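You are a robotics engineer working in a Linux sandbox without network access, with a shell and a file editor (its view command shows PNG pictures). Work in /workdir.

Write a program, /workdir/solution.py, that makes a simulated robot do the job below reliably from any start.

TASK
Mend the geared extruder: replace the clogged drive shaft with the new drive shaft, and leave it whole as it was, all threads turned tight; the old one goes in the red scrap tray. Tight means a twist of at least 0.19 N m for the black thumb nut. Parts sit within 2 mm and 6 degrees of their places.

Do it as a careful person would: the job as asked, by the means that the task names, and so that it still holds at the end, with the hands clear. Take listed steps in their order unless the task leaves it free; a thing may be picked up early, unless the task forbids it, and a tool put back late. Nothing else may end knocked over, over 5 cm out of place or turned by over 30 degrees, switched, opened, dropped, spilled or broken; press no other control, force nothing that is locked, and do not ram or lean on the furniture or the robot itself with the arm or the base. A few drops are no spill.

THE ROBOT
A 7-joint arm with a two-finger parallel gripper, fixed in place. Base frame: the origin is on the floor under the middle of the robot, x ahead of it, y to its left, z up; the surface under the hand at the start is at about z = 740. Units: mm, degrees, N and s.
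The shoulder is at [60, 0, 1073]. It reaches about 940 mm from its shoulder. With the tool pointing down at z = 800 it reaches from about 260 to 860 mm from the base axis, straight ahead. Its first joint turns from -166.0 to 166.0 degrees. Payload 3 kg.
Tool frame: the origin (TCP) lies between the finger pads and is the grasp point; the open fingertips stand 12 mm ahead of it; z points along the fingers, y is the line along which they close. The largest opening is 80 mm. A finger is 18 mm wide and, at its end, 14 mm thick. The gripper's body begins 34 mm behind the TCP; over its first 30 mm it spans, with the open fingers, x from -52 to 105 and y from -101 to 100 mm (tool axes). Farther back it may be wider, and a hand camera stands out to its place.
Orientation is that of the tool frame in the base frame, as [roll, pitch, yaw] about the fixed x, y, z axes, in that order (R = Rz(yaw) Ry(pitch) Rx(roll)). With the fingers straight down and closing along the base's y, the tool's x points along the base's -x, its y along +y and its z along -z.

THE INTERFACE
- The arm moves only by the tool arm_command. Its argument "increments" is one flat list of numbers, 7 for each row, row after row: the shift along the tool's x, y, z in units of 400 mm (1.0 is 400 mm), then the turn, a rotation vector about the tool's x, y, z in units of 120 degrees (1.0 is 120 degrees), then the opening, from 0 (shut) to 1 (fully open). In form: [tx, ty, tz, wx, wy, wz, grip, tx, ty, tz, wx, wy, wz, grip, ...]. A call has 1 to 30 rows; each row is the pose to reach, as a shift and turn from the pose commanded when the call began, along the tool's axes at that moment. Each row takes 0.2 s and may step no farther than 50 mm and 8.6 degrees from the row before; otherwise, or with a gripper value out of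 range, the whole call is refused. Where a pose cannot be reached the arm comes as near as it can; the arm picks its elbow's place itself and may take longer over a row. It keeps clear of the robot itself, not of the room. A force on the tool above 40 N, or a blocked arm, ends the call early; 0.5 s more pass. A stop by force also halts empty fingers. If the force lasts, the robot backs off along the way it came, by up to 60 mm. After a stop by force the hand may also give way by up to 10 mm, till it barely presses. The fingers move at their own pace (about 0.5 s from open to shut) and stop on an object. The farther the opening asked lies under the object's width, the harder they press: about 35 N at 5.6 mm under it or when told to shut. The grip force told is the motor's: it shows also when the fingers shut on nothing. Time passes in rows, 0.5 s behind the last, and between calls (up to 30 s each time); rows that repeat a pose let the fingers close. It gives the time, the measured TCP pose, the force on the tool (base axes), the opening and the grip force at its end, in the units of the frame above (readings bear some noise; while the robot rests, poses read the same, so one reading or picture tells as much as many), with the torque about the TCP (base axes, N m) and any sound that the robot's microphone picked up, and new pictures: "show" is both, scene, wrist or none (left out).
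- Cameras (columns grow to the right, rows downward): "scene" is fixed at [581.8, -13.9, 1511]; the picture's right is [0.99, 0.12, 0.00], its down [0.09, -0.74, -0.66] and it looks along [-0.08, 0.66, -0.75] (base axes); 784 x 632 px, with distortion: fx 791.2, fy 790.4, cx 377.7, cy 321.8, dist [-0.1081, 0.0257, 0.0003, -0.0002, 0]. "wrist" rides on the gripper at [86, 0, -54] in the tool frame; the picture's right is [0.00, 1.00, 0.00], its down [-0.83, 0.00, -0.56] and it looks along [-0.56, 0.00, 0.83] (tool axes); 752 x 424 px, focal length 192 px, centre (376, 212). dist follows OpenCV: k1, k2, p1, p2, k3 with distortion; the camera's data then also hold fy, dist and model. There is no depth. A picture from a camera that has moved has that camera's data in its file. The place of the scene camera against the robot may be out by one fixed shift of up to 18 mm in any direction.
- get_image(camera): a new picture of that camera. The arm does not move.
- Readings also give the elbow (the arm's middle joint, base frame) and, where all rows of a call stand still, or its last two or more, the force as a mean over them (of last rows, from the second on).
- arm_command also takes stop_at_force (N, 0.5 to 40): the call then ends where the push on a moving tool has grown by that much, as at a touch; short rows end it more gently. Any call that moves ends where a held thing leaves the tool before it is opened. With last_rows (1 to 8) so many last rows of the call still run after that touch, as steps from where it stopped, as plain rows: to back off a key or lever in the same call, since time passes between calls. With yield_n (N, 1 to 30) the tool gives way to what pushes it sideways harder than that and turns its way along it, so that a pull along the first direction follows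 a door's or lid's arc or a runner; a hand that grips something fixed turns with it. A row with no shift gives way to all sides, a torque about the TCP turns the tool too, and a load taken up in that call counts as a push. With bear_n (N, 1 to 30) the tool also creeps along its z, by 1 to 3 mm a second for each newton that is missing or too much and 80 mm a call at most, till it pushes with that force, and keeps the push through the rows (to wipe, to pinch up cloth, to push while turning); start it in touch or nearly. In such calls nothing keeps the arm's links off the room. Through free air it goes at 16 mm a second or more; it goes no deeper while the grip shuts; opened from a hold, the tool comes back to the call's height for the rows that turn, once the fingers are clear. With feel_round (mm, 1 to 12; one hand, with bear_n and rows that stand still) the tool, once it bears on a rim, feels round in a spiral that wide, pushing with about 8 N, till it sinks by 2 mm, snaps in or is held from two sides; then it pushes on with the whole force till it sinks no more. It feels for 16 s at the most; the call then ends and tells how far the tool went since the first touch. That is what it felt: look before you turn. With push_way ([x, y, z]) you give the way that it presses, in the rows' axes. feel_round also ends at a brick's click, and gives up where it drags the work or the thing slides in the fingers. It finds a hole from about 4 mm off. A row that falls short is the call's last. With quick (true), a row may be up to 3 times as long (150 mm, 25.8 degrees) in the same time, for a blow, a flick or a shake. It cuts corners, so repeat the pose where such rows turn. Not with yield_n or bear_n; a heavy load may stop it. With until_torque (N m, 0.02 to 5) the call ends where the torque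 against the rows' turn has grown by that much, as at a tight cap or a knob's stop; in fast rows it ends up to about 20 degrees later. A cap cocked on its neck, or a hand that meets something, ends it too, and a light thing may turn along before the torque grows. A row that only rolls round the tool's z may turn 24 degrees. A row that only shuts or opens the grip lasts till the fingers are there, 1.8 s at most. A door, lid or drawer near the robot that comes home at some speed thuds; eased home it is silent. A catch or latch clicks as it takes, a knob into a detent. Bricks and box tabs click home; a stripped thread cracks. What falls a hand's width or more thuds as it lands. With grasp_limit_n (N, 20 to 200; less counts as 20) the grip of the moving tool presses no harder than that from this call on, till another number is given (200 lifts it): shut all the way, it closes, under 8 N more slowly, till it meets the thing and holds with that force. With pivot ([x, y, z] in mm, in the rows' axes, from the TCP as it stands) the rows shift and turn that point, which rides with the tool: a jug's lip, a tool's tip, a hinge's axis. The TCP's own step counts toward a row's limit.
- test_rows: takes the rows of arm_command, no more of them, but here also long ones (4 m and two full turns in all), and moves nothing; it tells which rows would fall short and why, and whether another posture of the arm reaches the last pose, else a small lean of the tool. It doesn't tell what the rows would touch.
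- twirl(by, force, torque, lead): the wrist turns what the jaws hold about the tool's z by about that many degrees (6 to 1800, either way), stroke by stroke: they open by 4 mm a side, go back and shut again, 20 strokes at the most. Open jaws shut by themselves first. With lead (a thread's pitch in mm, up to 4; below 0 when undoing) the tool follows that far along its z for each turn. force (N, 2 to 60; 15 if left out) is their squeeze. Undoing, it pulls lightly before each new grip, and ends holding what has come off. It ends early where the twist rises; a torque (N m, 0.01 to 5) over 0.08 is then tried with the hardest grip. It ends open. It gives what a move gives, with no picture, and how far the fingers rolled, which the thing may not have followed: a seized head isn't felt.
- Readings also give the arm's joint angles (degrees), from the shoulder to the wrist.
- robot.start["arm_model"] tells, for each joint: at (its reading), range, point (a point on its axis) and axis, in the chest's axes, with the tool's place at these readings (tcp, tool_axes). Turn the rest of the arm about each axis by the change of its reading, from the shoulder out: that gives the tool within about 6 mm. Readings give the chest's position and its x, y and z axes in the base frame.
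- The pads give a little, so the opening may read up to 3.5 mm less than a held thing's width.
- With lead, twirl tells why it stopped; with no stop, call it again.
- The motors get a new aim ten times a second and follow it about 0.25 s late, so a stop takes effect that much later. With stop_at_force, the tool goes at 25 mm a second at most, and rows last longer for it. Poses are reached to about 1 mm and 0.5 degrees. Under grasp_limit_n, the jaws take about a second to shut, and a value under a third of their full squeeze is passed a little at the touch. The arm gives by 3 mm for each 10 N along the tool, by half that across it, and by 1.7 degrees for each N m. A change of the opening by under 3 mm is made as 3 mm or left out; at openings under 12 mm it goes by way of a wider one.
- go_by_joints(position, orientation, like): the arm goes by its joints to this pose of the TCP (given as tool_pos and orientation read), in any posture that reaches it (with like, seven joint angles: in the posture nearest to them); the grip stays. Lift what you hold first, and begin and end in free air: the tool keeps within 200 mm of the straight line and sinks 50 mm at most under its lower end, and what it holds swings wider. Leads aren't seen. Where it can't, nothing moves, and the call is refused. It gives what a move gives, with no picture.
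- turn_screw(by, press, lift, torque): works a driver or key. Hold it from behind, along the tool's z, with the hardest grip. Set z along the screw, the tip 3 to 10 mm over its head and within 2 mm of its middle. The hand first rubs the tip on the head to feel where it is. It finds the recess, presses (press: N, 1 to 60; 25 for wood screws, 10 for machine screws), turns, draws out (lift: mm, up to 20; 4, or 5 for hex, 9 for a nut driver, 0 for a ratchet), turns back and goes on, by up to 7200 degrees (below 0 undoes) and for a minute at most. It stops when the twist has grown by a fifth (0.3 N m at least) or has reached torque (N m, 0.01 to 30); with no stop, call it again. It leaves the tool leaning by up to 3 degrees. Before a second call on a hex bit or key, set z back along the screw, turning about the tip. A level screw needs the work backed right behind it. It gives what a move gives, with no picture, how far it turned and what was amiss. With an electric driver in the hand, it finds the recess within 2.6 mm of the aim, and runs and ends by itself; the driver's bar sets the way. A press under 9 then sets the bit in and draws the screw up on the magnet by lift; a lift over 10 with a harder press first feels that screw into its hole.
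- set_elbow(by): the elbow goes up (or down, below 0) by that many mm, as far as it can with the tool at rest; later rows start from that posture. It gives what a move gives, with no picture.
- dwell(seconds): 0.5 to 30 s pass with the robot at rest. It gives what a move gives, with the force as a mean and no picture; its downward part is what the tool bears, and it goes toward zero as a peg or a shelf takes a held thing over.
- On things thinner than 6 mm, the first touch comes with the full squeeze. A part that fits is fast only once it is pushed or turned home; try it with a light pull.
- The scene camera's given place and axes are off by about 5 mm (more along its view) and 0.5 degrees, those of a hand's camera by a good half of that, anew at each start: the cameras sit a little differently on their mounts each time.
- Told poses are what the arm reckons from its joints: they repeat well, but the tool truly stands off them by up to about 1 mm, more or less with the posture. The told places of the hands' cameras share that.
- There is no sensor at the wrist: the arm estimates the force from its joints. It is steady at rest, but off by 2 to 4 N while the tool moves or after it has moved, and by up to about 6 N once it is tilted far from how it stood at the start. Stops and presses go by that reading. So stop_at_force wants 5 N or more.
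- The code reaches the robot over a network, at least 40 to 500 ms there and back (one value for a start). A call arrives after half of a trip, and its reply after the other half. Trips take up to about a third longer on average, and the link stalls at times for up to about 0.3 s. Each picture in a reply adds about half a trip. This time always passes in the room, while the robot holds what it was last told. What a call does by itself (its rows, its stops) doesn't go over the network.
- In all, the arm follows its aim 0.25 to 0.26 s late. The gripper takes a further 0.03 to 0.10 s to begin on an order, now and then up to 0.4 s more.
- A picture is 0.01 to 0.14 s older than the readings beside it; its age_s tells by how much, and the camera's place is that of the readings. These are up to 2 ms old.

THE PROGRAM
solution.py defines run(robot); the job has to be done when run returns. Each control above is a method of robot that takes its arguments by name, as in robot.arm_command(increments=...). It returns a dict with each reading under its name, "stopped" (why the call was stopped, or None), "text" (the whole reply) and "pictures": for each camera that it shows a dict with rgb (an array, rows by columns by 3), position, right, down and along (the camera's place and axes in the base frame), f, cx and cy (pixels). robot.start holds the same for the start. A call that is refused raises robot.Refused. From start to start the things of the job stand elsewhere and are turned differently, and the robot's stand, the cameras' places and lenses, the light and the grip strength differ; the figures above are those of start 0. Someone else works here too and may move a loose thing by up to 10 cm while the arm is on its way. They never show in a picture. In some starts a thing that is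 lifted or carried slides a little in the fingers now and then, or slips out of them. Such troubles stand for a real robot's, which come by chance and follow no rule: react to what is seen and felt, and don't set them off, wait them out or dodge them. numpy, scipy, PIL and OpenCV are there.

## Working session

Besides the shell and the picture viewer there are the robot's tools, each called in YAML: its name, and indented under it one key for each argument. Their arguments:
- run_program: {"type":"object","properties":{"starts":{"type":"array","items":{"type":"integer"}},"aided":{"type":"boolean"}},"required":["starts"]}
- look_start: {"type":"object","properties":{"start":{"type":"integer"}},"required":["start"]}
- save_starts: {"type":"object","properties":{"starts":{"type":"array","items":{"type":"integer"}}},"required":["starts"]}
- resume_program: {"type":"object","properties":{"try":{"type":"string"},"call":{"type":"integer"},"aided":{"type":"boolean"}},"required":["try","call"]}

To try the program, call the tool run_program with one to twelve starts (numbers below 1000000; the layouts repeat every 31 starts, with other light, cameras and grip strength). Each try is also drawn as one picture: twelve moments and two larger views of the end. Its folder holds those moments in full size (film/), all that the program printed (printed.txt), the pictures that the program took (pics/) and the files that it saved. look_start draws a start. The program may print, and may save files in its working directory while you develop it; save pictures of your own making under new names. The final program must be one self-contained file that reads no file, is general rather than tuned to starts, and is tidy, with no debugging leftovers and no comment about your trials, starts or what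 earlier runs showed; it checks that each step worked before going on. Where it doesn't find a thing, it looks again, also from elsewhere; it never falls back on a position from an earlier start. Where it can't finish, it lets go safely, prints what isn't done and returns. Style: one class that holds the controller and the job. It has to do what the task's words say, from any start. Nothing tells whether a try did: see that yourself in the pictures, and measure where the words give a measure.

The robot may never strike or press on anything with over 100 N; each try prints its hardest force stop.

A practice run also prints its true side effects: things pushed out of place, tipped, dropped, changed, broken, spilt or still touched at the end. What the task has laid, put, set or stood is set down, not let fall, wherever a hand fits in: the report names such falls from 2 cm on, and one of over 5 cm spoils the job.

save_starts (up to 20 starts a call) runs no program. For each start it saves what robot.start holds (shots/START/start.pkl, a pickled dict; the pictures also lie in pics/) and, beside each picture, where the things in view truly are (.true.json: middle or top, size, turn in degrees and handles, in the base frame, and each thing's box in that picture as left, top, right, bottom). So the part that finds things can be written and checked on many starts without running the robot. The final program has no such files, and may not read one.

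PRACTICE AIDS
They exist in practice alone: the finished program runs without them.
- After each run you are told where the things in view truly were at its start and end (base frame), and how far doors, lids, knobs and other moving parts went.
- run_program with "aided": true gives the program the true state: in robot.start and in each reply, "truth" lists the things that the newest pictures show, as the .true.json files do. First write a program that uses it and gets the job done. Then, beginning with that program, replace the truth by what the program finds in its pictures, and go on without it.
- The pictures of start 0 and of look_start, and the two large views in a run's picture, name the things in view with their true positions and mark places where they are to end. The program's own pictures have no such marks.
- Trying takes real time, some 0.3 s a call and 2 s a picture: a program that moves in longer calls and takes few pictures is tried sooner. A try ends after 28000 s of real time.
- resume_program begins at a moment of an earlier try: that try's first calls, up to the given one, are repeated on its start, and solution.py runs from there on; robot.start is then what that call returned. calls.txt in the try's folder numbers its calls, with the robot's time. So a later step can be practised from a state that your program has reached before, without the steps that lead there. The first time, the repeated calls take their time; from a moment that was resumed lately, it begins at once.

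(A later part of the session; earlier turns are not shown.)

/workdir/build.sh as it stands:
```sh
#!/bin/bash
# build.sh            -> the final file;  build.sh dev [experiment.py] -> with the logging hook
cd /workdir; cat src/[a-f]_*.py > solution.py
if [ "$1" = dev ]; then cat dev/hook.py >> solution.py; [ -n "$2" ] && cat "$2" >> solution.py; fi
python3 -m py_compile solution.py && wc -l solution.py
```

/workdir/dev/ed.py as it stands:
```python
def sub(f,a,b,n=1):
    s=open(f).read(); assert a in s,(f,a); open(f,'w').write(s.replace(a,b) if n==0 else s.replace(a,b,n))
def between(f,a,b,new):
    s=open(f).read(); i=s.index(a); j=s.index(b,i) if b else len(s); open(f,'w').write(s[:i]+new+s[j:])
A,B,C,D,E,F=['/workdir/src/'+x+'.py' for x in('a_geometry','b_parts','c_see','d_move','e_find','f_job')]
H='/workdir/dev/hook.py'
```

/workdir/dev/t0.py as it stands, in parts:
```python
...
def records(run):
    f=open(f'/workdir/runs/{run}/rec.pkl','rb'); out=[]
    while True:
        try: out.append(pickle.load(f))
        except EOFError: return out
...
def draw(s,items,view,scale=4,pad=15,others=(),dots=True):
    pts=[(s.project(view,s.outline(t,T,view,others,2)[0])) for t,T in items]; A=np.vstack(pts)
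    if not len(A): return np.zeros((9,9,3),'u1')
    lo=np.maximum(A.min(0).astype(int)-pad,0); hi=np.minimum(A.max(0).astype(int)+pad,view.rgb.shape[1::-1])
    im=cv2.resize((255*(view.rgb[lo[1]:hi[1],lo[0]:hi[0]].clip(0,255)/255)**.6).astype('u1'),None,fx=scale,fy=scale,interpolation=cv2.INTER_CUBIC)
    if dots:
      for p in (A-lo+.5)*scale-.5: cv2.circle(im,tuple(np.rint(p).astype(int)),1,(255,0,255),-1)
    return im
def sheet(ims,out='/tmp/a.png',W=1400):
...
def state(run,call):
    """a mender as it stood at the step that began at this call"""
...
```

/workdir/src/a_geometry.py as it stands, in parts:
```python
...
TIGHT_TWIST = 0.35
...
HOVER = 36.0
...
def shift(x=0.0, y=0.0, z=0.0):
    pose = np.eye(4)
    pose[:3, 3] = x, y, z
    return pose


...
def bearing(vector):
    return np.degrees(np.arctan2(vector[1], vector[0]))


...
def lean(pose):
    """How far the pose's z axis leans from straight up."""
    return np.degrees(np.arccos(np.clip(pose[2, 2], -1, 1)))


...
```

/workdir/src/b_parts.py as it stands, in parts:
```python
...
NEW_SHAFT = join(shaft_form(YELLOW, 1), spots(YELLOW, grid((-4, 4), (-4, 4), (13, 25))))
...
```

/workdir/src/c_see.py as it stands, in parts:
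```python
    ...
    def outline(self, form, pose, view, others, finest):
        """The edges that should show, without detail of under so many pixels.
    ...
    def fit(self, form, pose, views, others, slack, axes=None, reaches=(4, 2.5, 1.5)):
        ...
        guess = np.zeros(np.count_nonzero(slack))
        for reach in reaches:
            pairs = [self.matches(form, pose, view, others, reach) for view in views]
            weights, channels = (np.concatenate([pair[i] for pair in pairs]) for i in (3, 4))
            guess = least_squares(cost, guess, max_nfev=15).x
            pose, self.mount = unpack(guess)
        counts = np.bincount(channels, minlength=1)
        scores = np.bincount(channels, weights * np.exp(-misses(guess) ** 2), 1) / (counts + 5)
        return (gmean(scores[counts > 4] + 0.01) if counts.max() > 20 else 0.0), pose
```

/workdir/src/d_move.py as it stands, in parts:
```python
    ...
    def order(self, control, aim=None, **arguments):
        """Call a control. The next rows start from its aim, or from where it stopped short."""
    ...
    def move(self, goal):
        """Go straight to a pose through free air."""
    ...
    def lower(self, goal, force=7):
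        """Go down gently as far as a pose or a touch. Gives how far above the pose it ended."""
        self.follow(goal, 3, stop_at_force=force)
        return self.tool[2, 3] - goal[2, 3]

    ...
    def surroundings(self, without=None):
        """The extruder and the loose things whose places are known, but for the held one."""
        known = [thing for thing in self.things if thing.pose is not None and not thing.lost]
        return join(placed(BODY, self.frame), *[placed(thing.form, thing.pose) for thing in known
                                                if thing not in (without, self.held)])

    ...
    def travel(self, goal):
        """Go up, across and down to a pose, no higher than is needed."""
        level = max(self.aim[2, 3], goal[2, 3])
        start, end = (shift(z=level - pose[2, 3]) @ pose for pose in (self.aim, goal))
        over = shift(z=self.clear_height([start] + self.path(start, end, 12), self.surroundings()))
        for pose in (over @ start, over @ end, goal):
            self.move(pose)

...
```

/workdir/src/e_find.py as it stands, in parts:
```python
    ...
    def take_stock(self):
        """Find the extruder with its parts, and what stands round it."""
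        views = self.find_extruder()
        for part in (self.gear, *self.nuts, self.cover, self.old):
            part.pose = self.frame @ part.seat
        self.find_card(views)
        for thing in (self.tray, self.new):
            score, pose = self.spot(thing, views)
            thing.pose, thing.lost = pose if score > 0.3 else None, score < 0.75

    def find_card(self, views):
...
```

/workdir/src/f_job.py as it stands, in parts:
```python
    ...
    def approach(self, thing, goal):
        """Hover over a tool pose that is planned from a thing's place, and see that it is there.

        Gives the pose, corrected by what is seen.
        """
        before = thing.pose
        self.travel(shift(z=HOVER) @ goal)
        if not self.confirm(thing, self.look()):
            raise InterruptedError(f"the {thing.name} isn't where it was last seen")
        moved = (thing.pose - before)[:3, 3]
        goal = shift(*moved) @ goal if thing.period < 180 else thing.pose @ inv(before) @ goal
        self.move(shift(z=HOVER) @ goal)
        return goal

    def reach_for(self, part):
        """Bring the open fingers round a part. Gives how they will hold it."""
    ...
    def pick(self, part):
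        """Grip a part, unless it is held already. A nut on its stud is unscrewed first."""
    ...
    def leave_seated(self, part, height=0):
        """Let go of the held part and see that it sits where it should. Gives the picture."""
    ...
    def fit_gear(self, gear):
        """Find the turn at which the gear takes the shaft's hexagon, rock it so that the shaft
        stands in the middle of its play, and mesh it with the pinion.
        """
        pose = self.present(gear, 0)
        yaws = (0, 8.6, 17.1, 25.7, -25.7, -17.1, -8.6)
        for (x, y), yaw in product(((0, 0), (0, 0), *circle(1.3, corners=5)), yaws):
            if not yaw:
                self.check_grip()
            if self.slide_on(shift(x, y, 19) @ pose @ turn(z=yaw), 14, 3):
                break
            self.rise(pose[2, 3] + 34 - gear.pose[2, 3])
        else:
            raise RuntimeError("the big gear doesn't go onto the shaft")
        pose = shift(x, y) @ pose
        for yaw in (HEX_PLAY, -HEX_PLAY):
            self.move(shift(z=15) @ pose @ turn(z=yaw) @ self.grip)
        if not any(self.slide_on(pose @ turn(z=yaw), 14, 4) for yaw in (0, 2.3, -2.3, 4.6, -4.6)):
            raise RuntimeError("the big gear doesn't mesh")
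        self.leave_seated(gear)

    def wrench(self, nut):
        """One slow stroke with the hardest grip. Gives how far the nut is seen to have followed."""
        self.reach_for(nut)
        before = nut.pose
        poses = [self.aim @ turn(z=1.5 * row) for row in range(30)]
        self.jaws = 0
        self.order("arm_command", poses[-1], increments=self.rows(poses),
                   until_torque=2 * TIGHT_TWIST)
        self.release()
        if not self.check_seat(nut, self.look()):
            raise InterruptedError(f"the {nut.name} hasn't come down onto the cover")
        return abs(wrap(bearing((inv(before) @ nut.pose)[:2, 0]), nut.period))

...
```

```bash
cd /workdir; for s in 72 73; do sed -n '/STEP fit_gear/,$p' runs/051_start$s/log.txt | sed 's/  */ /g; s/arm_c//' | cut -c1-175 | tail -22; echo; done
```

```text
243 t1160 STEP fit_gear big gear
244 t1164 move>follow  [ 1.3 -211.1 106.2] q7 16.2 F [-1.9, -1.0, -1.2] op 35.7 
245 t1165 move>follow  [ 1.7 -211.1 60.6] q7 18.1 F [-3.1, -0.6, 1.2] op 35.7 
246 t1165 CONFIRM big gear [0.62, 0.62, 0.62, 0.62] [ -1.4 -209.9 0. ] yaw 0.0 lean 0.0 err [-1.2 -0.9 0. ] true yaw -0 tilt 0
247 t1167 move>follow  [ 0.9 -210.4 60.7] q7 18.2 F [-3.2, -0.8, 1.4] op 35.7 
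248 t1171 lower>follow  [ 0.3 -210.6 24.9] q7 19.5 F [-1.5, -2.3, 1.1] op 35.7 
249 t1173 pick>set_jaws  [ 0.4 -210.5 25.1] q7 19.5 F [-1.0, -2.3, 1.1] op 21.0 
250 t1175 move>follow  [ 0.1 -210.5 121.2] q7 15.8 F [-1.9, -0.5, -0.6] op 21.0 
251 t1178 move>follow  [ 0.3 -2. 120.7] q7 12.1 F [-1.4, -1.8, -0.6] op 21.0 
252 t1178 GRIP big gear [0.49, 0.48, 0.45, 0.49, 0.35] moved [0.4 0.4 0.1] [ 0.2 -0.1 0.6] err [-0.7 -1.3 -0.3] true yaw -0 tilt 1
253 t1180 move>follow  [ 0.3 -2.1 113.7] q7 11.6 F [-0.7, -2.4, 0.3] op 21.0 
254 t1183 lower>follow  [ 0.7 -1.3 96.3] q7 11.7 F [-1.1, -1.0, 2.1] op 21.0 
255 t1184 move>follow  [ 0.3 -1.2 96.4] q7 2.5 F [-2.3, -0.5, 0.3] op 21.0 
256 t1186 move>follow  [ 0.4 -1.1 95.9] q7 20.6 F [-0.4, -0.2, -1.6] op 21.0 
257 t1187 move>follow  [ 1. -1.1 95.3] q7 11.8 F [-0.8, -1.0, -2.2] op 21.0 
258 t1190 lower>follow  [ 0.7 -1.1 80.9] q7 11.4 F [-1.0, -1.4, -1.0] op 21.0 TOUCH 
259 t1192 release>set_jaws  [ 0.7 -1.1 80.9] q7 11.4 F [-0.7, -1.3, -1.6] op 36.0 
260 t1193 move>follow  [ 0.7 -1.1 117. ] q7 11.2 F [-1.7, -2.4, 0.2] op 36.0 
261 t1193 CONFIRM big gear [0.6, 0.6, 0.59, 0.6] [-0. -0.2 56. ] yaw -11.0 lean 0.0 err [-1.4 -0.5 0. ] true yaw -11 tilt 0
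261 t1193 SAY The extruder is mended.
262 t1196 move>follow  [ 1.3 -1.4 200.9] q7 10.6 F [0.8, -0.7, -0.4] op 36.0 
262 t1196 SAY t 1195.7 calls 262 cpu 90

231 t1086 move>follow  [ 0.2 0.1 120.7] q7 -1.0 F [0.6, -1.8, -1.0] op 21.0 
232 t1086 GRIP big gear [0.45, 0.45, 0.46, 0.34, 0.39] moved [0.1 0.1 0.4] [-0. 0.4 0.2] err [ 0. -1.1 0.1] true yaw 0 tilt 0
233 t1088 move>follow  [ 0.6 0.3 113.9] q7 -0.8 F [1.2, -0.7, -0.7] op 21.0 
234 t1090 lower>follow  [ 0.1 1.4 107.8] q7 -0.7 F [-0.1, -0.2, 0.1] op 21.0 TOUCH 
235 t1091 move>follow  [ 0.9 0.1 114.6] q7 -0.7 F [-0.8, -0.4, -1.8] op 21.0 
236 t1092 move>follow  [ 0.5 -1.6 114.4] q7 -8.5 F [0.0, -1.5, -1.0] op 21.0 
237 t1094 lower>follow  [ 0.7 -0.3 107.5] q7 -8.5 F [0.7, -1.9, 0.5] op 21.0 TOUCH 
238 t1094 move>follow  [ 0.3 -1.5 115.1] q7 -8.4 F [0.7, -1.2, -2.2] op 21.0 
239 t1096 move>follow  [ -0.4 -1.3 114.5] q7 -16.1 F [0.4, -1.2, -1.7] op 21.0 
240 t1098 lower>follow  [ 0.3 -0.1 96. ] q7 -16.1 F [0.6, 0.4, 0.1] op 21.0 
241 t1099 move>follow  [ 0.4 -0.1 95.9] q7 -9.9 F [1.2, 0.9, 0.1] op 21.0 
242 t1100 move>follow  [ 0.2 -0.1 95.9] q7 8.2 F [1.4, 1.5, 0.0] op 21.0 
243 t1101 move>follow  [ 0.5 -0.3 94.8] q7 -1.4 F [-1.5, 3.1, -0.8] op 21.0 
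244 t1103 lower>follow  [ 0.4 -0.2 90.9] q7 -1.4 F [-0.9, -0.1, -0.2] op 21.0 TOUCH 
245 t1104 move>follow  [ 0.1 -0.4 94.7] q7 -2.3 F [1.5, 3.7, -3.0] op 21.0 
246 t1106 lower>follow  [-0.3 0.1 80.8] q7 -2.3 F [2.9, 1.3, 0.2] op 21.0 TOUCH 
247 t1108 release>set_jaws  [-0.2 0.1 80.8] q7 -2.3 F [1.9, -0.1, -0.7] op 36.0 
248 t1108 move>follow  [ -0.3 -0.2 117.1] q7 -1.8 F [1.7, 0.1, -2.6] op 36.0 
249 t1108 CONFIRM big gear [0.55, 0.55, 0.55, 0.55] [ 0.1 -0. 56. ] yaw 2.3 lean 0.0 err [ 0.2 -0.6 0.7] true yaw 2 tilt 0
249 t1108 SAY The extruder is mended.
250 t1110 move>follow  [ -0.3 0. 199.6] q7 -0.6 F [0.8, -1.1, -1.2] op 36.0 
250 t1110 SAY t 1110.3 calls 250 cpu 56
```

```bash
cd /workdir; python3 - <<'EOF'
exec(open('/workdir/dev/t0.py').read())
R=records('051_start72')
for i in range(252,262):
    k,kw,o=R[i]; print(i,k,o.get('orientation'),o.get('wrist_torque'),[(t['name'][:9],t['yaw']) for t in o.get('truth') or [] if 'gear' in t['name'] or 'new' in t['name']],[l for l in o['text'].split('\n') if 'sound' in l or 'heard' in l])
EOF
```

```text
252 get_image None None [('new drive', -113.0), ('small whi', 45.0), ('big white', -45.0)] []
253 arm_command [-179.9, -0.1, -134.2] [0.09, -0.04, 0.09] [('new drive', -113.0), ('small whi', 45.0), ('big white', -45.0)] []
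254 arm_command [-179.9, -0.1, -134.2] [-0.2, -0.05, 0.13] [('new drive', -112.0), ('small whi', 45.0), ('big white', -45.0)] []
255 arm_command [-179.9, -0.1, -124.2] [-0.13, -0.2, 0.19] [('new drive', -105.0), ('small whi', 45.0), ('big white', -35.0)] []
256 arm_command [-180.0, -0.1, -144.0] [-0.06, -0.21, 0.09] [('new drive', -106.0), ('small whi', 45.0), ('big white', -54.0)] []
257 arm_command [-180.0, -0.1, -134.4] [-0.12, -0.22, 0.06] [('new drive', -106.0), ('small whi', 45.0), ('big white', -45.0)] []
258 arm_command [180.0, -0.1, -134.0] [-0.19, -0.23, 0.11] [('new drive', -106.0), ('small whi', 45.0), ('big white', -44.0)] []
259 arm_command [180.0, -0.1, -134.0] [-0.18, -0.22, 0.11] [('new drive', -111.0), ('small whi', 89.0), ('big white', -56.0)] []
260 arm_command [180.0, 0.0, -133.9] [0.02, -0.14, 0.07] [('new drive', -111.0), ('small whi', 89.0), ('big white', -56.0)] []
261 get_image None None [('new drive', -111.0), ('small whi', 89.0), ('big white', -56.0)] []
```

```bash
cd /workdir/dev; python3 - <<'EOF'
from ed import *
sub(F,'''            raise RuntimeError("the big gear doesn't mesh")
        self.leave_seated(gear)
''','''            raise RuntimeError("the big gear doesn't mesh")
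        self.leave_seated(gear)
        self.turn_back(gear, pose)

    def turn_back(self, gear, pose):
        """A gear runs freely and can spin as it is let go of. Turn it back to this pose."""
        for _ in range(3):
            if abs(bearing((inv(pose) @ gear.pose)[:2, 0])) < 4:
                return
            self.pick(gear)
            self.move(pose @ self.grip)
            self.leave_seated(gear)
''')
EOF
cd ..; ./build.sh dev
```

```text
1406 solution.py
```

run_program:
  starts: [72,76,77,78,79,80]
  aided: true

```text
start 72: the program ran to its end; ended at 1222 s after 263 calls; force stops 2, the hardest at 40 N; side effects: none; picture: runs/052_start72/film.png
truly, at the start (base frame, mm): idler bearing middle [508.0, 578.0, 775.0], turned -45.0 degrees; new drive shaft middle [361.0, 603.0, 775.0], turned -103.0 degrees; green bearing cover middle [523.0, 594.0, 791.0], turned -45.0 degrees; small white gear middle [552.0, 623.0, 807.0], turned 45.0 degrees; big white gear middle [523.0, 594.0, 808.0], turned -45.0 degrees; black thumb nut middle [479.0, 638.0, 803.0], turned -45.0 degrees; black thumb nut middle [567.0, 550.0, 803.0], turned -45.0 degrees; clogged drive shaft middle [523.0, 594.0, 790.0], turned -45.0 degrees; red scrap tray top [679.0, 460.0, 744.0], turned -45.0 degrees
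truly, at the end (base frame, mm): idler bearing middle [508.0, 578.0, 775.0], turned -45.0 degrees; new drive shaft middle [523.0, 594.0, 790.0], turned -96.0 degrees; green bearing cover middle [523.0, 594.0, 791.0], turned -44.0 degrees; small white gear middle [552.0, 623.0, 807.0], turned 38.0 degrees; big white gear middle [523.0, 594.0, 808.0], turned -45.0 degrees; black thumb nut middle [479.0, 638.0, 803.0], turned 150.0 degrees; black thumb nut middle [567.0, 550.0, 803.0], turned 60.0 degrees; clogged drive shaft middle [673.0, 454.0, 753.0], turned -46.0 degrees; red scrap tray top [679.0, 460.0, 744.0], turned -45.0 degrees; orange shaft holder middle [414.0, 725.0, 747.0], turned -45.0 degrees; leaflet middle [717.0, 760.0, 873.0], turned -39.0 degrees; red scrap tray middle [679.0, 460.0, 754.0], turned -45.0 degrees; narrow terminal block middle [293.0, 824.0, 754.0], turned -45.0 degrees; wide terminal block middle [269.0, 849.0, 754.0], turned -45.0 degrees; white thumb nut middle [346.0, 905.0, 747.0], turned -45.0 degrees; white plug holder middle [255.0, 863.0, 745.0], turned -45.0 degrees
truly, parts that move: brown pizza box inner wall turns from 90 (shut) to 0 (open) degrees: 0 at the start, 0 to 0 on the way, 0 at the end; brown pizza box wall top turns from 90 (shut) to 0 (open) degrees: -0 at the start, -0 to -0 on the way, -0 at the end; brown pizza box left front ear turns from 90 (shut) to 0 (open) degrees: -0 at the start, -0 to -0 on the way, -0 at the end; brown pizza box front wall turns from 90 (shut) to 0 (open) degrees: -0 at the start, -0 to -0 on the way, -0 at the end; brown pizza box left side turns from 90 (shut) to 0 (open) degrees: 0 at the start, 0 to 0 on the way, 0 at the end; brown pizza box right front ear turns from 90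 (shut) to 0 (open) degrees: -0 at the start, -0 to -0 on the way, -0 at the end
The extruder is mended.
t 1221.4 calls 263 cpu 85

start 76: the program ran to its end; ended at 1071 s after 261 calls; force stops 0; side effects: none; picture: runs/052_start76/film.png
truly, at the start (base frame, mm): idler bearing middle [100.0, 668.0, 775.0], turned 0.0 degrees; new drive shaft middle [44.0, 582.0, 775.0], turned 32.0 degrees; green bearing cover middle [100.0, 690.0, 791.0], turned 0.0 degrees; small white gear middle [100.0, 731.0, 807.0], turned 90.0 degrees; big white gear middle [100.0, 690.0, 808.0], turned 0.0 degrees; black thumb nut middle [38.0, 690.0, 803.0], turned 0.0 degrees; black thumb nut middle [162.0, 690.0, 803.0], turned 0.0 degrees; clogged drive shaft middle [100.0, 690.0, 790.0], turned 0.0 degrees; red scrap tray top [305.0, 705.0, 744.0], turned 0.0 degrees
truly, at the end (base frame, mm): idler bearing middle [100.0, 668.0, 775.0], turned 0.0 degrees; new drive shaft middle [100.0, 690.0, 790.0], turned 0.0 degrees; green bearing cover middle [100.0, 690.0, 791.0], turned 1.0 degrees; small white gear middle [100.0, 731.0, 807.0], turned 90.0 degrees; big white gear middle [100.0, 690.0, 808.0], turned 0.0 degrees; black thumb nut middle [38.0, 690.0, 803.0], turned 143.0 degrees; black thumb nut middle [162.0, 690.0, 803.0], turned 141.0 degrees; clogged drive shaft middle [304.0, 692.0, 753.0], turned -1.0 degrees; red scrap tray top [305.0, 705.0, 744.0], turned 0.0 degrees; orange shaft holder middle [-70.0, 705.0, 747.0], turned 0.0 degrees; red scrap tray middle [305.0, 705.0, 754.0], turned 0.0 degrees; leaflet middle [125.0, 994.0, 873.0], turned -8.0 degrees; narrow terminal block middle [-226.0, 690.0, 754.0], turned 0.0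 degrees; wide terminal block middle [-260.0, 690.0, 754.0], turned 0.0 degrees; white thumb nut middle [-245.0, 785.0, 747.0], turned 0.0 degrees; white plug holder middle [-280.0, 690.0, 745.0], turned 0.0 degrees
truly, parts that move: brown pizza box inner wall turns from 90 (shut) to 0 (open) degrees: 0 at the start, 0 to 0 on the way, 0 at the end; brown pizza box wall top turns from 90 (shut) to 0 (open) degrees: -0 at the start, -0 to -0 on the way, -0 at the end; brown pizza box right front ear turns from 90 (shut) to 0 (open) degrees: -0 at the start, -0 to -0 on the way, -0 at the end; brown pizza box left front ear turns from 90 (shut) to 0 (open) degrees: -0 at the start, -0 to -0 on the way, -0 at the end; brown pizza box front wall turns from 90 (shut) to 0 (open) degrees: -0 at the start, -0 to -0 on the way, -0 at the end
Mishap: the left thumb nut slipped out of the fingers.
The extruder is mended.
t 1071.1 calls 261 cpu 73

start 77: the program ran to its end; ended at 1164 s after 240 calls; force stops 0; side effects: none; picture: runs/052_start77/film.png
truly, at the start (base frame, mm): idler bearing middle [437.0, 508.0, 775.0], turned -45.0 degrees; new drive shaft middle [253.0, 647.0, 775.0], turned -39.0 degrees; green bearing cover middle [453.0, 523.0, 791.0], turned -45.0 degrees; small white gear middle [481.0, 552.0, 807.0], turned 45.0 degrees; big white gear middle [453.0, 523.0, 808.0], turned -45.0 degrees; black thumb nut middle [409.0, 567.0, 803.0], turned -45.0 degrees; black thumb nut middle [496.0, 479.0, 803.0], turned -45.0 degrees; clogged drive shaft middle [453.0, 523.0, 790.0], turned -45.0 degrees; red scrap tray top [608.0, 389.0, 744.0], turned -45.0 degrees
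truly, at the end (base frame, mm): idler bearing middle [437.0, 508.0, 775.0], turned -45.0 degrees; new drive shaft middle [453.0, 523.0, 790.0], turned -47.0 degrees; green bearing cover middle [453.0, 524.0, 791.0], turned -45.0 degrees; small white gear middle [481.0, 552.0, 807.0], turned 43.0 degrees; big white gear middle [453.0, 524.0, 808.0], turned -46.0 degrees; black thumb nut middle [409.0, 567.0, 803.0], turned 154.0 degrees; black thumb nut middle [496.0, 479.0, 803.0], turned 124.0 degrees; clogged drive shaft middle [601.0, 381.0, 753.0], turned -45.0 degrees; red scrap tray top [608.0, 389.0, 744.0], turned -45.0 degrees; orange shaft holder middle [343.0, 654.0, 747.0], turned -45.0 degrees; red scrap tray middle [608.0, 389.0, 754.0], turned -45.0 degrees; leaflet middle [693.0, 721.0, 873.0], turned -38.0 degrees; narrow terminal block middle [222.0, 754.0, 754.0], turned -45.0 degrees; wide terminal block middle [198.0, 778.0, 754.0], turned -45.0 degrees; white thumb nut middle [276.0, 834.0, 747.0], turned -45.0 degrees; white plug holder middle [184.0, 792.0, 745.0], turned -45.0 degrees
truly, parts that move: brown pizza box inner wall turns from 90 (shut) to 0 (open) degrees: 0 at the start, 0 to 0 on the way, 0 at the end; brown pizza box wall top turns from 90 (shut) to 0 (open) degrees: -0 at the start, -0 to -0 on the way, -0 at the end; brown pizza box right front ear turns from 90 (shut) to 0 (open) degrees: -0 at the start, -0 to -0 on the way, -0 at the end; brown pizza box left front ear turns from 90 (shut) to 0 (open) degrees: -0 at the start, -0 to -0 on the way, -0 at the end; brown pizza box front wall turns from 90 (shut) to 0 (open) degrees: -0 at the start, -0 to -0 on the way, -0 at the end
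The extruder is mended.
t 1163.4 calls 240 cpu 66

start 78: the program ran to its end; ended at 1166 s after 281 calls; force stops 0; side effects: none; picture: runs/052_start78/film.png
truly, at the start (base frame, mm): idler bearing middle [100.0, 668.0, 775.0], turned 0.0 degrees; new drive shaft middle [-130.0, 637.0, 775.0], turned 130.0 degrees; green bearing cover middle [100.0, 690.0, 791.0], turned 0.0 degrees; small white gear middle [100.0, 731.0, 807.0], turned 90.0 degrees; big white gear middle [100.0, 690.0, 808.0], turned 0.0 degrees; black thumb nut middle [38.0, 690.0, 803.0], turned 0.0 degrees; black thumb nut middle [162.0, 690.0, 803.0], turned 0.0 degrees; clogged drive shaft middle [100.0, 690.0, 790.0], turned 0.0 degrees; red scrap tray top [305.0, 705.0, 744.0], turned 0.0 degrees
truly, at the end (base frame, mm): idler bearing middle [100.0, 668.0, 775.0], turned 0.0 degrees; new drive shaft middle [100.0, 690.0, 790.0], turned 118.0 degrees; green bearing cover middle [100.0, 690.0, 791.0], turned 0.0 degrees; small white gear middle [100.0, 731.0, 807.0], turned 90.0 degrees; big white gear middle [100.0, 691.0, 808.0], turned 0.0 degrees; black thumb nut middle [38.0, 690.0, 803.0], turned 172.0 degrees; black thumb nut middle [162.0, 690.0, 803.0], turned 169.0 degrees; clogged drive shaft middle [304.0, 703.0, 753.0], turned 0.0 degrees; red scrap tray top [305.0, 705.0, 744.0], turned 0.0 degrees; orange shaft holder middle [-70.0, 705.0, 747.0], turned 0.0 degrees; red scrap tray middle [305.0, 705.0, 754.0], turned 0.0 degrees; leaflet middle [47.0, 992.0, 873.0], turned -5.0 degrees; narrow terminal block middle [-226.0, 690.0, 754.0], turned 0.0 degrees; wide terminal block middle [-260.0, 690.0, 754.0], turned 0.0 degrees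; white thumb nut middle [-245.0, 785.0, 747.0], turned 0.0 degrees; white plug holder middle [-280.0, 690.0, 745.0], turned 0.0 degrees
truly, parts that move: brown pizza box inner wall turns from 90 (shut) to 0 (open) degrees: 0 at the start, 0 to 0 on the way, 0 at the end; brown pizza box wall top turns from 90 (shut) to 0 (open) degrees: -0 at the start, -0 to -0 on the way, -0 at the end; brown pizza box left front ear turns from 90 (shut) to 0 (open) degrees: -0 at the start, -0 to -0 on the way, -0 at the end; brown pizza box front wall turns from 90 (shut) to 0 (open) degrees: -0 at the start, -0 to -0 on the way, -0 at the end; brown pizza box right front ear turns from 90 (shut) to 0 (open) degrees: -0 at the start, -0 to -0 on the way, -0 at the end; brown pizza box left side turns from 90 (shut) to 0 (open) degrees: 0 at the start, 0 to 0 on the way, 0 at the end
Mishap: the left thumb nut slipped out of the fingers.
Mishap: the left thumb nut couldn't be stood upright yet.
The extruder is mended.
t 1165.6 calls 281 cpu 93

start 79: the program ran to its end; ended at 1218 s after 269 calls; force stops 0; side effects: none; picture: runs/052_start79/film.png
truly, at the start (base frame, mm): idler bearing middle [437.0, 508.0, 775.0], turned -45.0 degrees; new drive shaft middle [475.0, 331.0, 775.0], turned 32.0 degrees; green bearing cover middle [453.0, 523.0, 791.0], turned -45.0 degrees; small white gear middle [481.0, 552.0, 807.0], turned 45.0 degrees; big white gear middle [453.0, 523.0, 808.0], turned -45.0 degrees; black thumb nut middle [409.0, 567.0, 803.0], turned -45.0 degrees; black thumb nut middle [496.0, 479.0, 803.0], turned -45.0 degrees; clogged drive shaft middle [453.0, 523.0, 790.0], turned -45.0 degrees; red scrap tray top [608.0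, 389.0, 744.0], turned -45.0 degrees; orange shaft holder middle [343.0, 654.0, 747.0], turned -45.0 degrees; narrow terminal block middle [222.0, 754.0, 754.0], turned -45.0 degrees; wide terminal block middle [198.0, 778.0, 754.0], turned -45.0 degrees
truly, at the end (base frame, mm): idler bearing middle [437.0, 508.0, 775.0], turned -45.0 degrees; new drive shaft middle [453.0, 524.0, 790.0], turned 14.0 degrees; green bearing cover middle [453.0, 524.0, 791.0], turned -45.0 degrees; small white gear middle [481.0, 552.0, 807.0], turned 45.0 degrees; big white gear middle [453.0, 524.0, 808.0], turned -45.0 degrees; black thumb nut middle [409.0, 567.0, 803.0], turned 154.0 degrees; black thumb nut middle [496.0, 479.0, 803.0], turned 154.0 degrees; clogged drive shaft middle [601.0, 383.0, 753.0], turned -45.0 degrees; red scrap tray top [608.0, 389.0, 744.0], turned -45.0 degrees; orange shaft holder middle [343.0, 654.0, 747.0], turned -45.0 degrees; red scrap tray middle [608.0, 389.0, 754.0], turned -45.0 degrees; leaflet middle [561.0, 770.0, 873.0], turned -43.0 degrees; narrow terminal block middle [222.0, 754.0, 754.0], turned -45.0 degrees; wide terminal block middle [198.0, 778.0, 754.0], turned -45.0 degrees; white thumb nut middle [276.0, 834.0, 747.0], turned -45.0 degrees; white plug holder middle [184.0, 792.0, 745.0], turned -45.0 degrees
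truly, parts that move: brown pizza box inner wall turns from 90 (shut) to 0 (open) degrees: 0 at the start, 0 to 0 on the way, 0 at the end; brown pizza box front wall turns from 90 (shut) to 0 (open) degrees: -0 at the start, -0 to -0 on the way, -0 at the end; brown pizza box wall top turns from 90 (shut) to 0 (open) degrees: -0 at the start, -0 to -0 on the way, -0 at the end; brown pizza box right front ear turns from 90 (shut) to 0 (open) degrees: -0 at the start, -0 to -0 on the way, -0 at the end; brown pizza box left front ear turns from 90 (shut) to 0 (open) degrees: -0 at the start, -0 to -0 on the way, -0 at the end; brown pizza box left side turns from 90 (shut) to 0 (open) degrees: 0 at the start, 0 to 0 on the way, 0 at the end
Mishap: no pose of the hand is both in reach and clear.
The extruder is mended.
t 1218.3 calls 269 cpu 101

start 80: the program ran to its end; ended at 1093 s after 247 calls; force stops 0; side effects: none; picture: runs/052_start80/film.png
truly, at the start (base frame, mm): idler bearing middle [568.0, 100.0, 775.0], turned -90.0 degrees; new drive shaft middle [497.0, 286.0, 775.0], turned 70.0 degrees; green bearing cover middle [590.0, 100.0, 791.0], turned -90.0 degrees; small white gear middle [631.0, 100.0, 807.0], turned 0.0 degrees; big white gear middle [590.0, 100.0, 808.0], turned -90.0 degrees; black thumb nut middle [590.0, 162.0, 803.0], turned -90.0 degrees; black thumb nut middle [590.0, 38.0, 803.0], turned -90.0 degrees; clogged drive shaft middle [590.0, 100.0, 790.0], turned -90.0 degrees; red scrap tray top [711.0, 40.0, 744.0], turned 5.0 degrees; orange shaft holder middle [605.0, 270.0, 747.0], turned -90.0 degrees; narrow terminal block middle [590.0, 426.0, 754.0], turned -90.0 degrees; wide terminal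 block middle [590.0, 460.0, 754.0], turned -90.0 degrees
truly, at the end (base frame, mm): idler bearing middle [568.0, 100.0, 775.0], turned -90.0 degrees; new drive shaft middle [590.0, 100.0, 790.0], turned 30.0 degrees; green bearing cover middle [590.0, 100.0, 791.0], turned -90.0 degrees; small white gear middle [631.0, 100.0, 807.0], turned -1.0 degrees; big white gear middle [590.0, 101.0, 808.0], turned -89.0 degrees; black thumb nut middle [590.0, 162.0, 803.0], turned -161.0 degrees; black thumb nut middle [590.0, 38.0, 803.0], turned 49.0 degrees; clogged drive shaft middle [712.0, 41.0, 753.0], turned -172.0 degrees; red scrap tray top [711.0, 40.0, 744.0], turned 5.0 degrees; red scrap tray middle [711.0, 40.0, 754.0], turned 5.0 degrees; orange shaft holder middle [605.0, 270.0, 747.0], turned -90.0 degrees; leaflet middle [899.0, 167.0, 873.0], turned -81.0 degrees; narrow terminal block middle [590.0, 426.0, 754.0], turned -90.0 degrees; wide terminal block middle [590.0, 460.0, 754.0], turned -90.0 degrees; white thumb nut middle [685.0, 445.0, 747.0], turned -90.0 degrees; white plug holder middle [590.0, 480.0, 745.0], turned -90.0 degrees
truly, parts that move: brown pizza box inner wall turns from 90 (shut) to 0 (open) degrees: 0 at the start, 0 to 0 on the way, 0 at the end; brown pizza box wall top turns from 90 (shut) to 0 (open) degrees: -0 at the start, -0 to -0 on the way, -0 at the end; brown pizza box right front ear turns from 90 (shut) to 0 (open) degrees: -0 at the start, -0 to -0 on the way, -0 at the end; brown pizza box front wall turns from 90 (shut) to 0 (open) degrees: -0 at the start, -0 to -0 on the way, -0 at the end; brown pizza box left front ear turns from 90 (shut) to 0 (open) degrees: -0 at the start, -0 to -0 on the way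, -0 at the end
The extruder is mended.
t 1093.3 calls 247 cpu 69
```

```bash
cd /workdir; grep -B5 -A4 "passed its limit" runs/052_start72/log.txt | sed 's/  */ /g; s/arm_c//' | cut -c1-185; echo; dev/lg 052_start79 170 | grep -B3 -A8 "no pose"
```

```text
167 t710 CONFIRM left thumb nut [0.45, 0.45, 0.45, 0.46] [-61.9 -0.2 62. ] yaw 59.5 lean 0.0 err [-1. -0.5 0. ] true yaw -120 tilt 0
168 t712 move>follow  [-61.6 0.2 111.7] q7 3.9 F [-0.7, -0.7, -0.9] op 40.8 
169 t716 lower>follow  [-61.8 -0.2 76.2] q7 4.0 F [0.5, 0.0, -0.6] op 40.8 
170 t777 attempt>tighten twirl [-61.5 -0.3 72.1] q7 105.4 F [-1.6, -0.6, -0.5] op 40.8 ['fingers rolled: 1010.0']
171 t838 attempt>tighten twirl [-60.9 -0.6 68.2] q7 105.3 F [-0.8, -1.4, 0.0] op 40.8 ['fingers rolled: 900.0']
172 t858 attempt>tighten twirl [-61. -0.1 68.2] q7 26.3 F [-1.1, 0.3, -0.8] op 41.1 the force on the tool passed its limit at 40 N (the readings ['fingers rolled: 180.0']
173 t883 attempt>tighten twirl [-67. -0.6 66.9] q7 -65.9 F [0.5, -1.9, -1.2] op 41.4 the twist at the wrist rose to the torque asked for ['fingers rolled: 101.0']
174 t884 move>follow  [-67.4 -0.2 103.3] q7 -66.0 F [-1.2, -1.5, 0.0] op 41.4 
175 t884 CONFIRM left thumb nut [0.53, 0.53, 0.53, 0.52] [-62. 0.2 56. ] yaw 60.8 lean 0.0 err [-1.2 -0.2 0. ] true yaw -149 tilt 0
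176 t886 move>follow  [-67.3 -0.5 106. ] q7 -66.0 F [-2.0, -1.0, 0.1] op 41.4 
--
209 t959 move>follow  [ 61.7 0.2 112.2] q7 6.9 F [0.2, -0.4, 0.4] op 40.8 
210 t959 CONFIRM right thumb nut [0.39, 0.39, 0.38, 0.37] [61.8 0.2 62. ] yaw 0.0 lean 0.0 err [-1.8 -0.1 0. ] true yaw 150 tilt 0
211 t961 move>follow  [ 61.6 0.1 112.1] q7 7.0 F [0.3, -0.6, 0.6] op 40.8 
212 t965 lower>follow  [60.9 -0.2 75.6] q7 7.2 F [-0.8, -1.3, 0.5] op 40.8 
213 t1027 attempt>tighten twirl [62.4 0.1 71.2] q7 108.0 F [-1.4, 0.9, -0.8] op 41.7 ['fingers rolled: 1010.0']
214 t1087 attempt>tighten twirl [64.9 -2. 68.1] q7 64.9 F [-1.8, -0.8, 0.0] op 38.4 the force on the tool passed its limit at 40 N (the readings ['fingers rolled: 825.0']
215 t1122 attempt>tighten twirl [62.6 0.6 68.4] q7 -7.9 F [0.4, -1.0, 0.8] op 41.1 the twist at the wrist rose to the torque asked for ['fingers rolled: 326.0']
216 t1123 move>follow  [ 62.3 0.6 104.9] q7 -8.1 F [-0.9, -2.5, 0.2] op 41.1 
217 t1123 CONFIRM right thumb nut [0.43, 0.43, 0.45, 0.43] [61.9 -0.1 56. ] yaw 1.3 lean 0.0 err [-1.7 -0.4 0. ] true yaw 121 tilt 0
218 t1125 move>follow  [ 62.5 0.6 105.9] q7 -8.1 F [-1.1, -2.8, 0.4] op 41.1 

13 t31 FRAME [453.05 523.47 741.1 ] -45.07 [-4.44 -1.49 4.02 -0.18 0.05 -0.11] CARD [-49. 160.2 0. ] yaw 1.5 lean 0.0
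13 t31 STEP park new shaft
16 t61 low [260.2 -6.9 20.6] q7 67.9 F [-0.4, 1.0, -1.8] op 0.0 
17 t62 SAY Mishap: no pose of the hand is both in reach and clear.
17 t62 STEP seek new shaft
24 t76 SPOT new shaft [0.03, 0.03, 0.12, 0.05, 0.04, 0.05, 0.04, 0.03] [227.7 78.6 10.8] yaw -1.3 lean 92.5 err [ 41.4 199.5 -24.6] true yaw 77 tilt 0
24 t76 SPOT_FALLEN new shaft [0.05, 0.04, 0.06, 0.07, 0.05, 0.06, 0.05, 0.05, 0.06, 0.06, 0.08, 0.04] [173.6 72.2 23.7] yaw -6.0 lean 85.7 err [ 56.2 191.1 -7.6] true yaw
30 t111 SPOT new shaft [0.5, 0.06, 0.0, 0.31, 0.15, 0.12, 0.12, 0.23] [ 151. -119.2 0. ] yaw 42.2 lean 0.0 err [-0.8 1.2 0.6] true yaw 77 tilt 0
30 t111 STEP park big gear
33 t124 CONFIRM big gear [0.55, 0.55, 0.55, 0.55] [-0.1 -0.5 56. ] yaw 0.0 lean 0.0 err [-0.4 -0.1 1.6] true yaw 0 tilt 0
35 t129 low [ 0.4 -0.7 81. ] q7 13.2 F [-0.3, -0.7, -0.7] op 36.1 
40 t136 GRIP big gear [0.45, 0.31, 0.44, 0.31, 0.43] moved [ 0.2 -0. 0.5] [0.1 0.1 0.2] err [ 0.1 -0.2 0.1] true yaw 0 tilt 0
```

```bash
cd /workdir; grep "^1[23] t.*SPOT" runs/052_start79/log.txt | cut -c1-220; for d in runs/05[012]_*; do echo -n "${d#runs/}: "; grep "tighten twirl\|STEP tighten" $d/log.txt | sed 's/.*STEP.*/|/; s/.*twirl \[ *\([-0-9.]*\) *\([-0-9.]*\) *\([-0-9.]*\) *\].*rolled: \([0-9]*\).*/\1,\3,\4/' | tr '\n' ' '; echo; done
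cat > dev/t33.py <<'EOF'
exec(open('/workdir/dev/t0.py').read())
m,V,part=state('052_start79',13); views=[V[k] for k in sorted(V)][1:4]; p=m.new.pose; ims=[]
for v in views: ims.append(draw(m,[(NEW_SHAFT,p)],v,4,30,m.surroundings(part).solids))
sheet(ims)
EOF
python3 dev/t33.py
```

```text
13 t31 SPOT scrap tray [0.6, 0.6, 0.6, 0.61, 0.31, 0.55, 0.29, 0.28] [206.2  16.2   0. ] yaw -179.4 lean 0.0 err [ 1.5  1.5 14.1] true yaw 0 tilt 0
13 t31 SPOT new drive shaft [0.35, 0.21, 0.26, 0.18, 0.15, 0.06, 0.22, 0.21] [265.3  26.   10.1] yaw 107.7 lean 90.9 err [107.6 112.4 -24.3] true yaw 77 tilt 0
050_start62: | -63.4,73.7,1000 -62.6,71.1,900 -62.8,70.1,345 | 61.2,72.4,1010 60.9,69.5,900 61.,69.1,260 
050_start63: | -61.9,71.5,1020 -61.3,69.1,900 -61.6,68.7,261 | 62.9,72.3,1010 62.2,69.8,900 62.5,68.2,260 
050_start64: | -62.5,71.6,1000 -62.5,68.6,830 -62.5,68.6,326 | 61.6,72.8,1010 61.6,68.6,1080 61.9,68.4,87 
050_start65: | -62.9,72.8,1000 -62.5,70.2,900 -63.3,69.4,503 -62.9,71.2,243 | 61.4,72.8,1000 61.9,69.5,900 61.3,68.9,458 61.5,69.,1 
050_start66: | -62.8,73.3,1000 -62.4,72.4,900 -62.4,72.,286 | 61.4,73.7,1020 60.6,71.9,900 61.1,71.6,251 
050_start67: | -61.2,73.3,1010 -61.1,70.6,900 -61.5,70.1,260 | 61.9,73.3,1010 62.5,69.8,900 62.5,69.6,260 
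050_start68: | -61.4,75.,1010 -61.3,73.4,900 -61.7,71.7,378 | 61.9,73.6,1000 62.4,71.4,900 62.,68.3,490 
050_start69: | -62.8,72.8,1020 -62.4,70.3,890 -62.6,72.3,910 -62.4,72.3,205 | 62.,73.6,1010 61.9,71.7,890 61.8,71.4,286 
051_start70: | -62.,75.6,1020 -62.,75.1,900 -61.5,74.8,260 | 62.7,74.9,1030 62.1,73.7,900 62.1,73.3,234 
051_start71: | -62.1,72.6,1020 -62.,70.4,900 -61.8,69.3,261 | 61.9,73.7,1020 62.,71.8,900 62.1,71.9,251 
051_start72: | -60.6,72.6,990 -61.,69.2,900 -61.2,68.5,286 | 62.9,71.8,1010 62.2,68.9,900 62.4,68.7,276 
051_start73: | -61.1,73.1,1000 -61.7,70.7,900 -61.5,70.1,286 | 62.5,74.1,1020 62.6,71.7,900 61.4,71.2,444 
051_start74: | -61.6,73.1,1020 -61.9,71.1,900 -61.6,70.3,260 | 63.1,73.7,1020 62.3,71.6,900 62.4,71.1,260 
051_start75: | -61.,75.2,1000 -61.6,73.3,900 -61.6,72.8,261 | 62.4,74.4,1010 62.9,73.6,900 62.5,72.5,260 
052_start72: | -61.5,72.1,1010 -60.9,68.2,900 -61.,68.2,180 -67.,66.9,101 | 62.4,71.2,1010 64.9,68.1,825 62.6,68.4,326 
052_start76: | -62.3,73.2,1020 -61.7,69.8,900 -61.6,69.3,260 | 61.8,73.3,1020 61.5,70.9,900 62.2,69.6,260 
052_start77: | -62.9,74.6,1010 -62.6,73.7,900 -62.6,75.1,593 -62.2,76.1,178 | 62.1,73.4,1040 61.9,71.4,900 61.9,71.2,234 
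052_start78: | -61.7,73.7,1020 -61.9,70.4,900 -62.,69.3,342 | 63.2,74.,1020 61.9,70.9,900 62.1,70.2,251 
052_start79: | -61.6,74.,1010 -62.3,72.2,900 -63.3,74.1,900 -62.1,73.6,237 | 61.7,72.6,1040 61.7,69.8,900 62.1,69.7,334 
052_start80: | -62.1,74.2,1040 -61.4,72.8,900 -61.5,72.5,234 | 62.6,72.7,1040 62.4,70.1,900 62.4,69.3,224 
```

View /tmp/a.png

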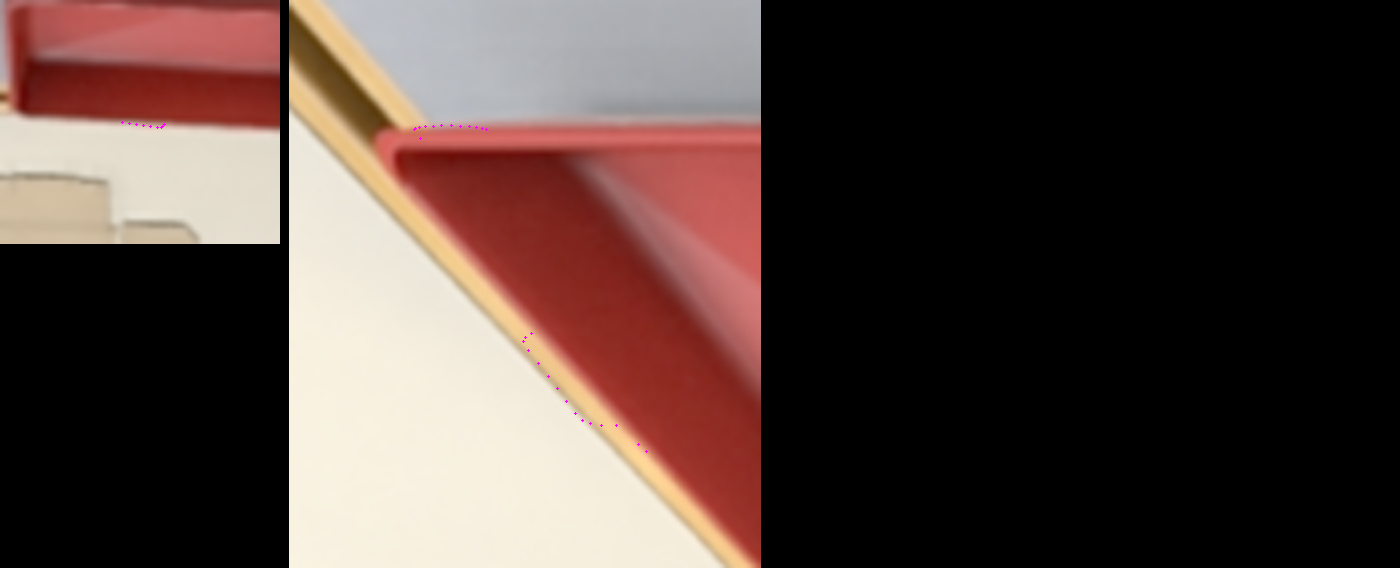

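```bash
cd /workdir/dev; python3 - <<'EOF'
from ed import *
sub(E,'''            thing.pose, thing.lost = pose if score > 0.3 else None, score < 0.75
''','''            if score > 0.3 and lean(pose) < 3:
                thing.pose = pose
            thing.lost = thing.pose is None or score < 0.75
''')
sub(F,'''        self.travel(shift(z=HOVER) @ goal)
        self.lower(shift(z=-10) @ goal)
''','''        self.lower(shift(z=-10) @ self.approach(part, goal))
''')
sub(F,'''        self.reach_for(nut)
        for _ in range(6):
            self.order("twirl", by=1800, force=30, lead=1, torque=TIGHT_TWIST)
            if "torque asked for" in self.stopped:
                break
''','''        self.reach_for(nut)
        halfway = shift(z=(self.frame @ nut.seat - nut.pose)[2, 3] + 3.5) @ self.aim
        for _ in range(6):
            self.order("twirl", by=1800, force=30, lead=1, torque=TIGHT_TWIST)
            if "torque asked for" in self.stopped:
                break
            # The hand drifts while it twirls, and its fingertips mustn't come onto the cover.
            self.move(halfway)
''')
EOF
cat > t34.py <<'EOF'
__name__='x'
exec(open('/workdir/dev/t17.py').read())
import glob
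out=[]
for d in sorted(glob.glob('/workdir/runs/04[5-9]_*')+glob.glob('/workdir/runs/05*')):
    run=d.split('/')[-1]
    if run=='049_start40': continue
    log=open(d+'/log.txt').read().split('\n'); m=V=None
    steps=[(int(l.split()[0]),i) for i,l in enumerate(log) if ' STEP ' in l]
    for (c0,i0),(c1,i1) in zip(steps,steps[1:]):
        if 'STEP seek' not in log[i0]: continue
        name=log[i0].split('seek ')[1]
        try: m,V,_=state(run,c1)
        except Exception: continue
        part={t.name:t for t in m.things}[name]
        if part.lost or part.pose is None: continue
        views=[V[k] for k in sorted(V) if k<=c1][-3:]
        out.append((sum(len(m.outline(part.form,part.pose,v,m.surroundings(part).solids,2.1)[0]) for v in views),run,name[:5]))
print(sorted(out)[:10],len(out))
m,V,part=state('052_start79',13); print([len(m.outline(part.form,part.pose,V[k],m.surroundings(part).solids,2.1)[0]) for k in sorted(V)[1:4]])
EOF
OMP_NUM_THREADS=1 timeout 570 python3 t34.py
```

```text
[(36, '049_start35', 'left '), (149, '049_start35', 'left '), (154, '052_start79', 'new d'), (170, '049_start35', 'left '), (173, '050_start69', 'clogg'), (176, '046_start36', 'beari'), (186, '050_start62', 'new d'), (199, '046_start37', 'right'), (202, '048_start39', 'left '), (204, '052_start78', 'left ')] 106
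[9, 0, 28]
```

```bash
cd /workdir/dev; python3 - <<'EOF'
from ed import *
sub(C,'''        return (gmean(scores[counts > 4] + 0.01) if counts.max() > 20 else 0.0), pose
''','''        in_sight = counts.max() > 20 * len(views)
        return (gmean(scores[counts > 4] + 0.01) if in_sight else 0.0), pose
''')
EOF
cd ..; ./build.sh dev
```

```text
1411 solution.py
```

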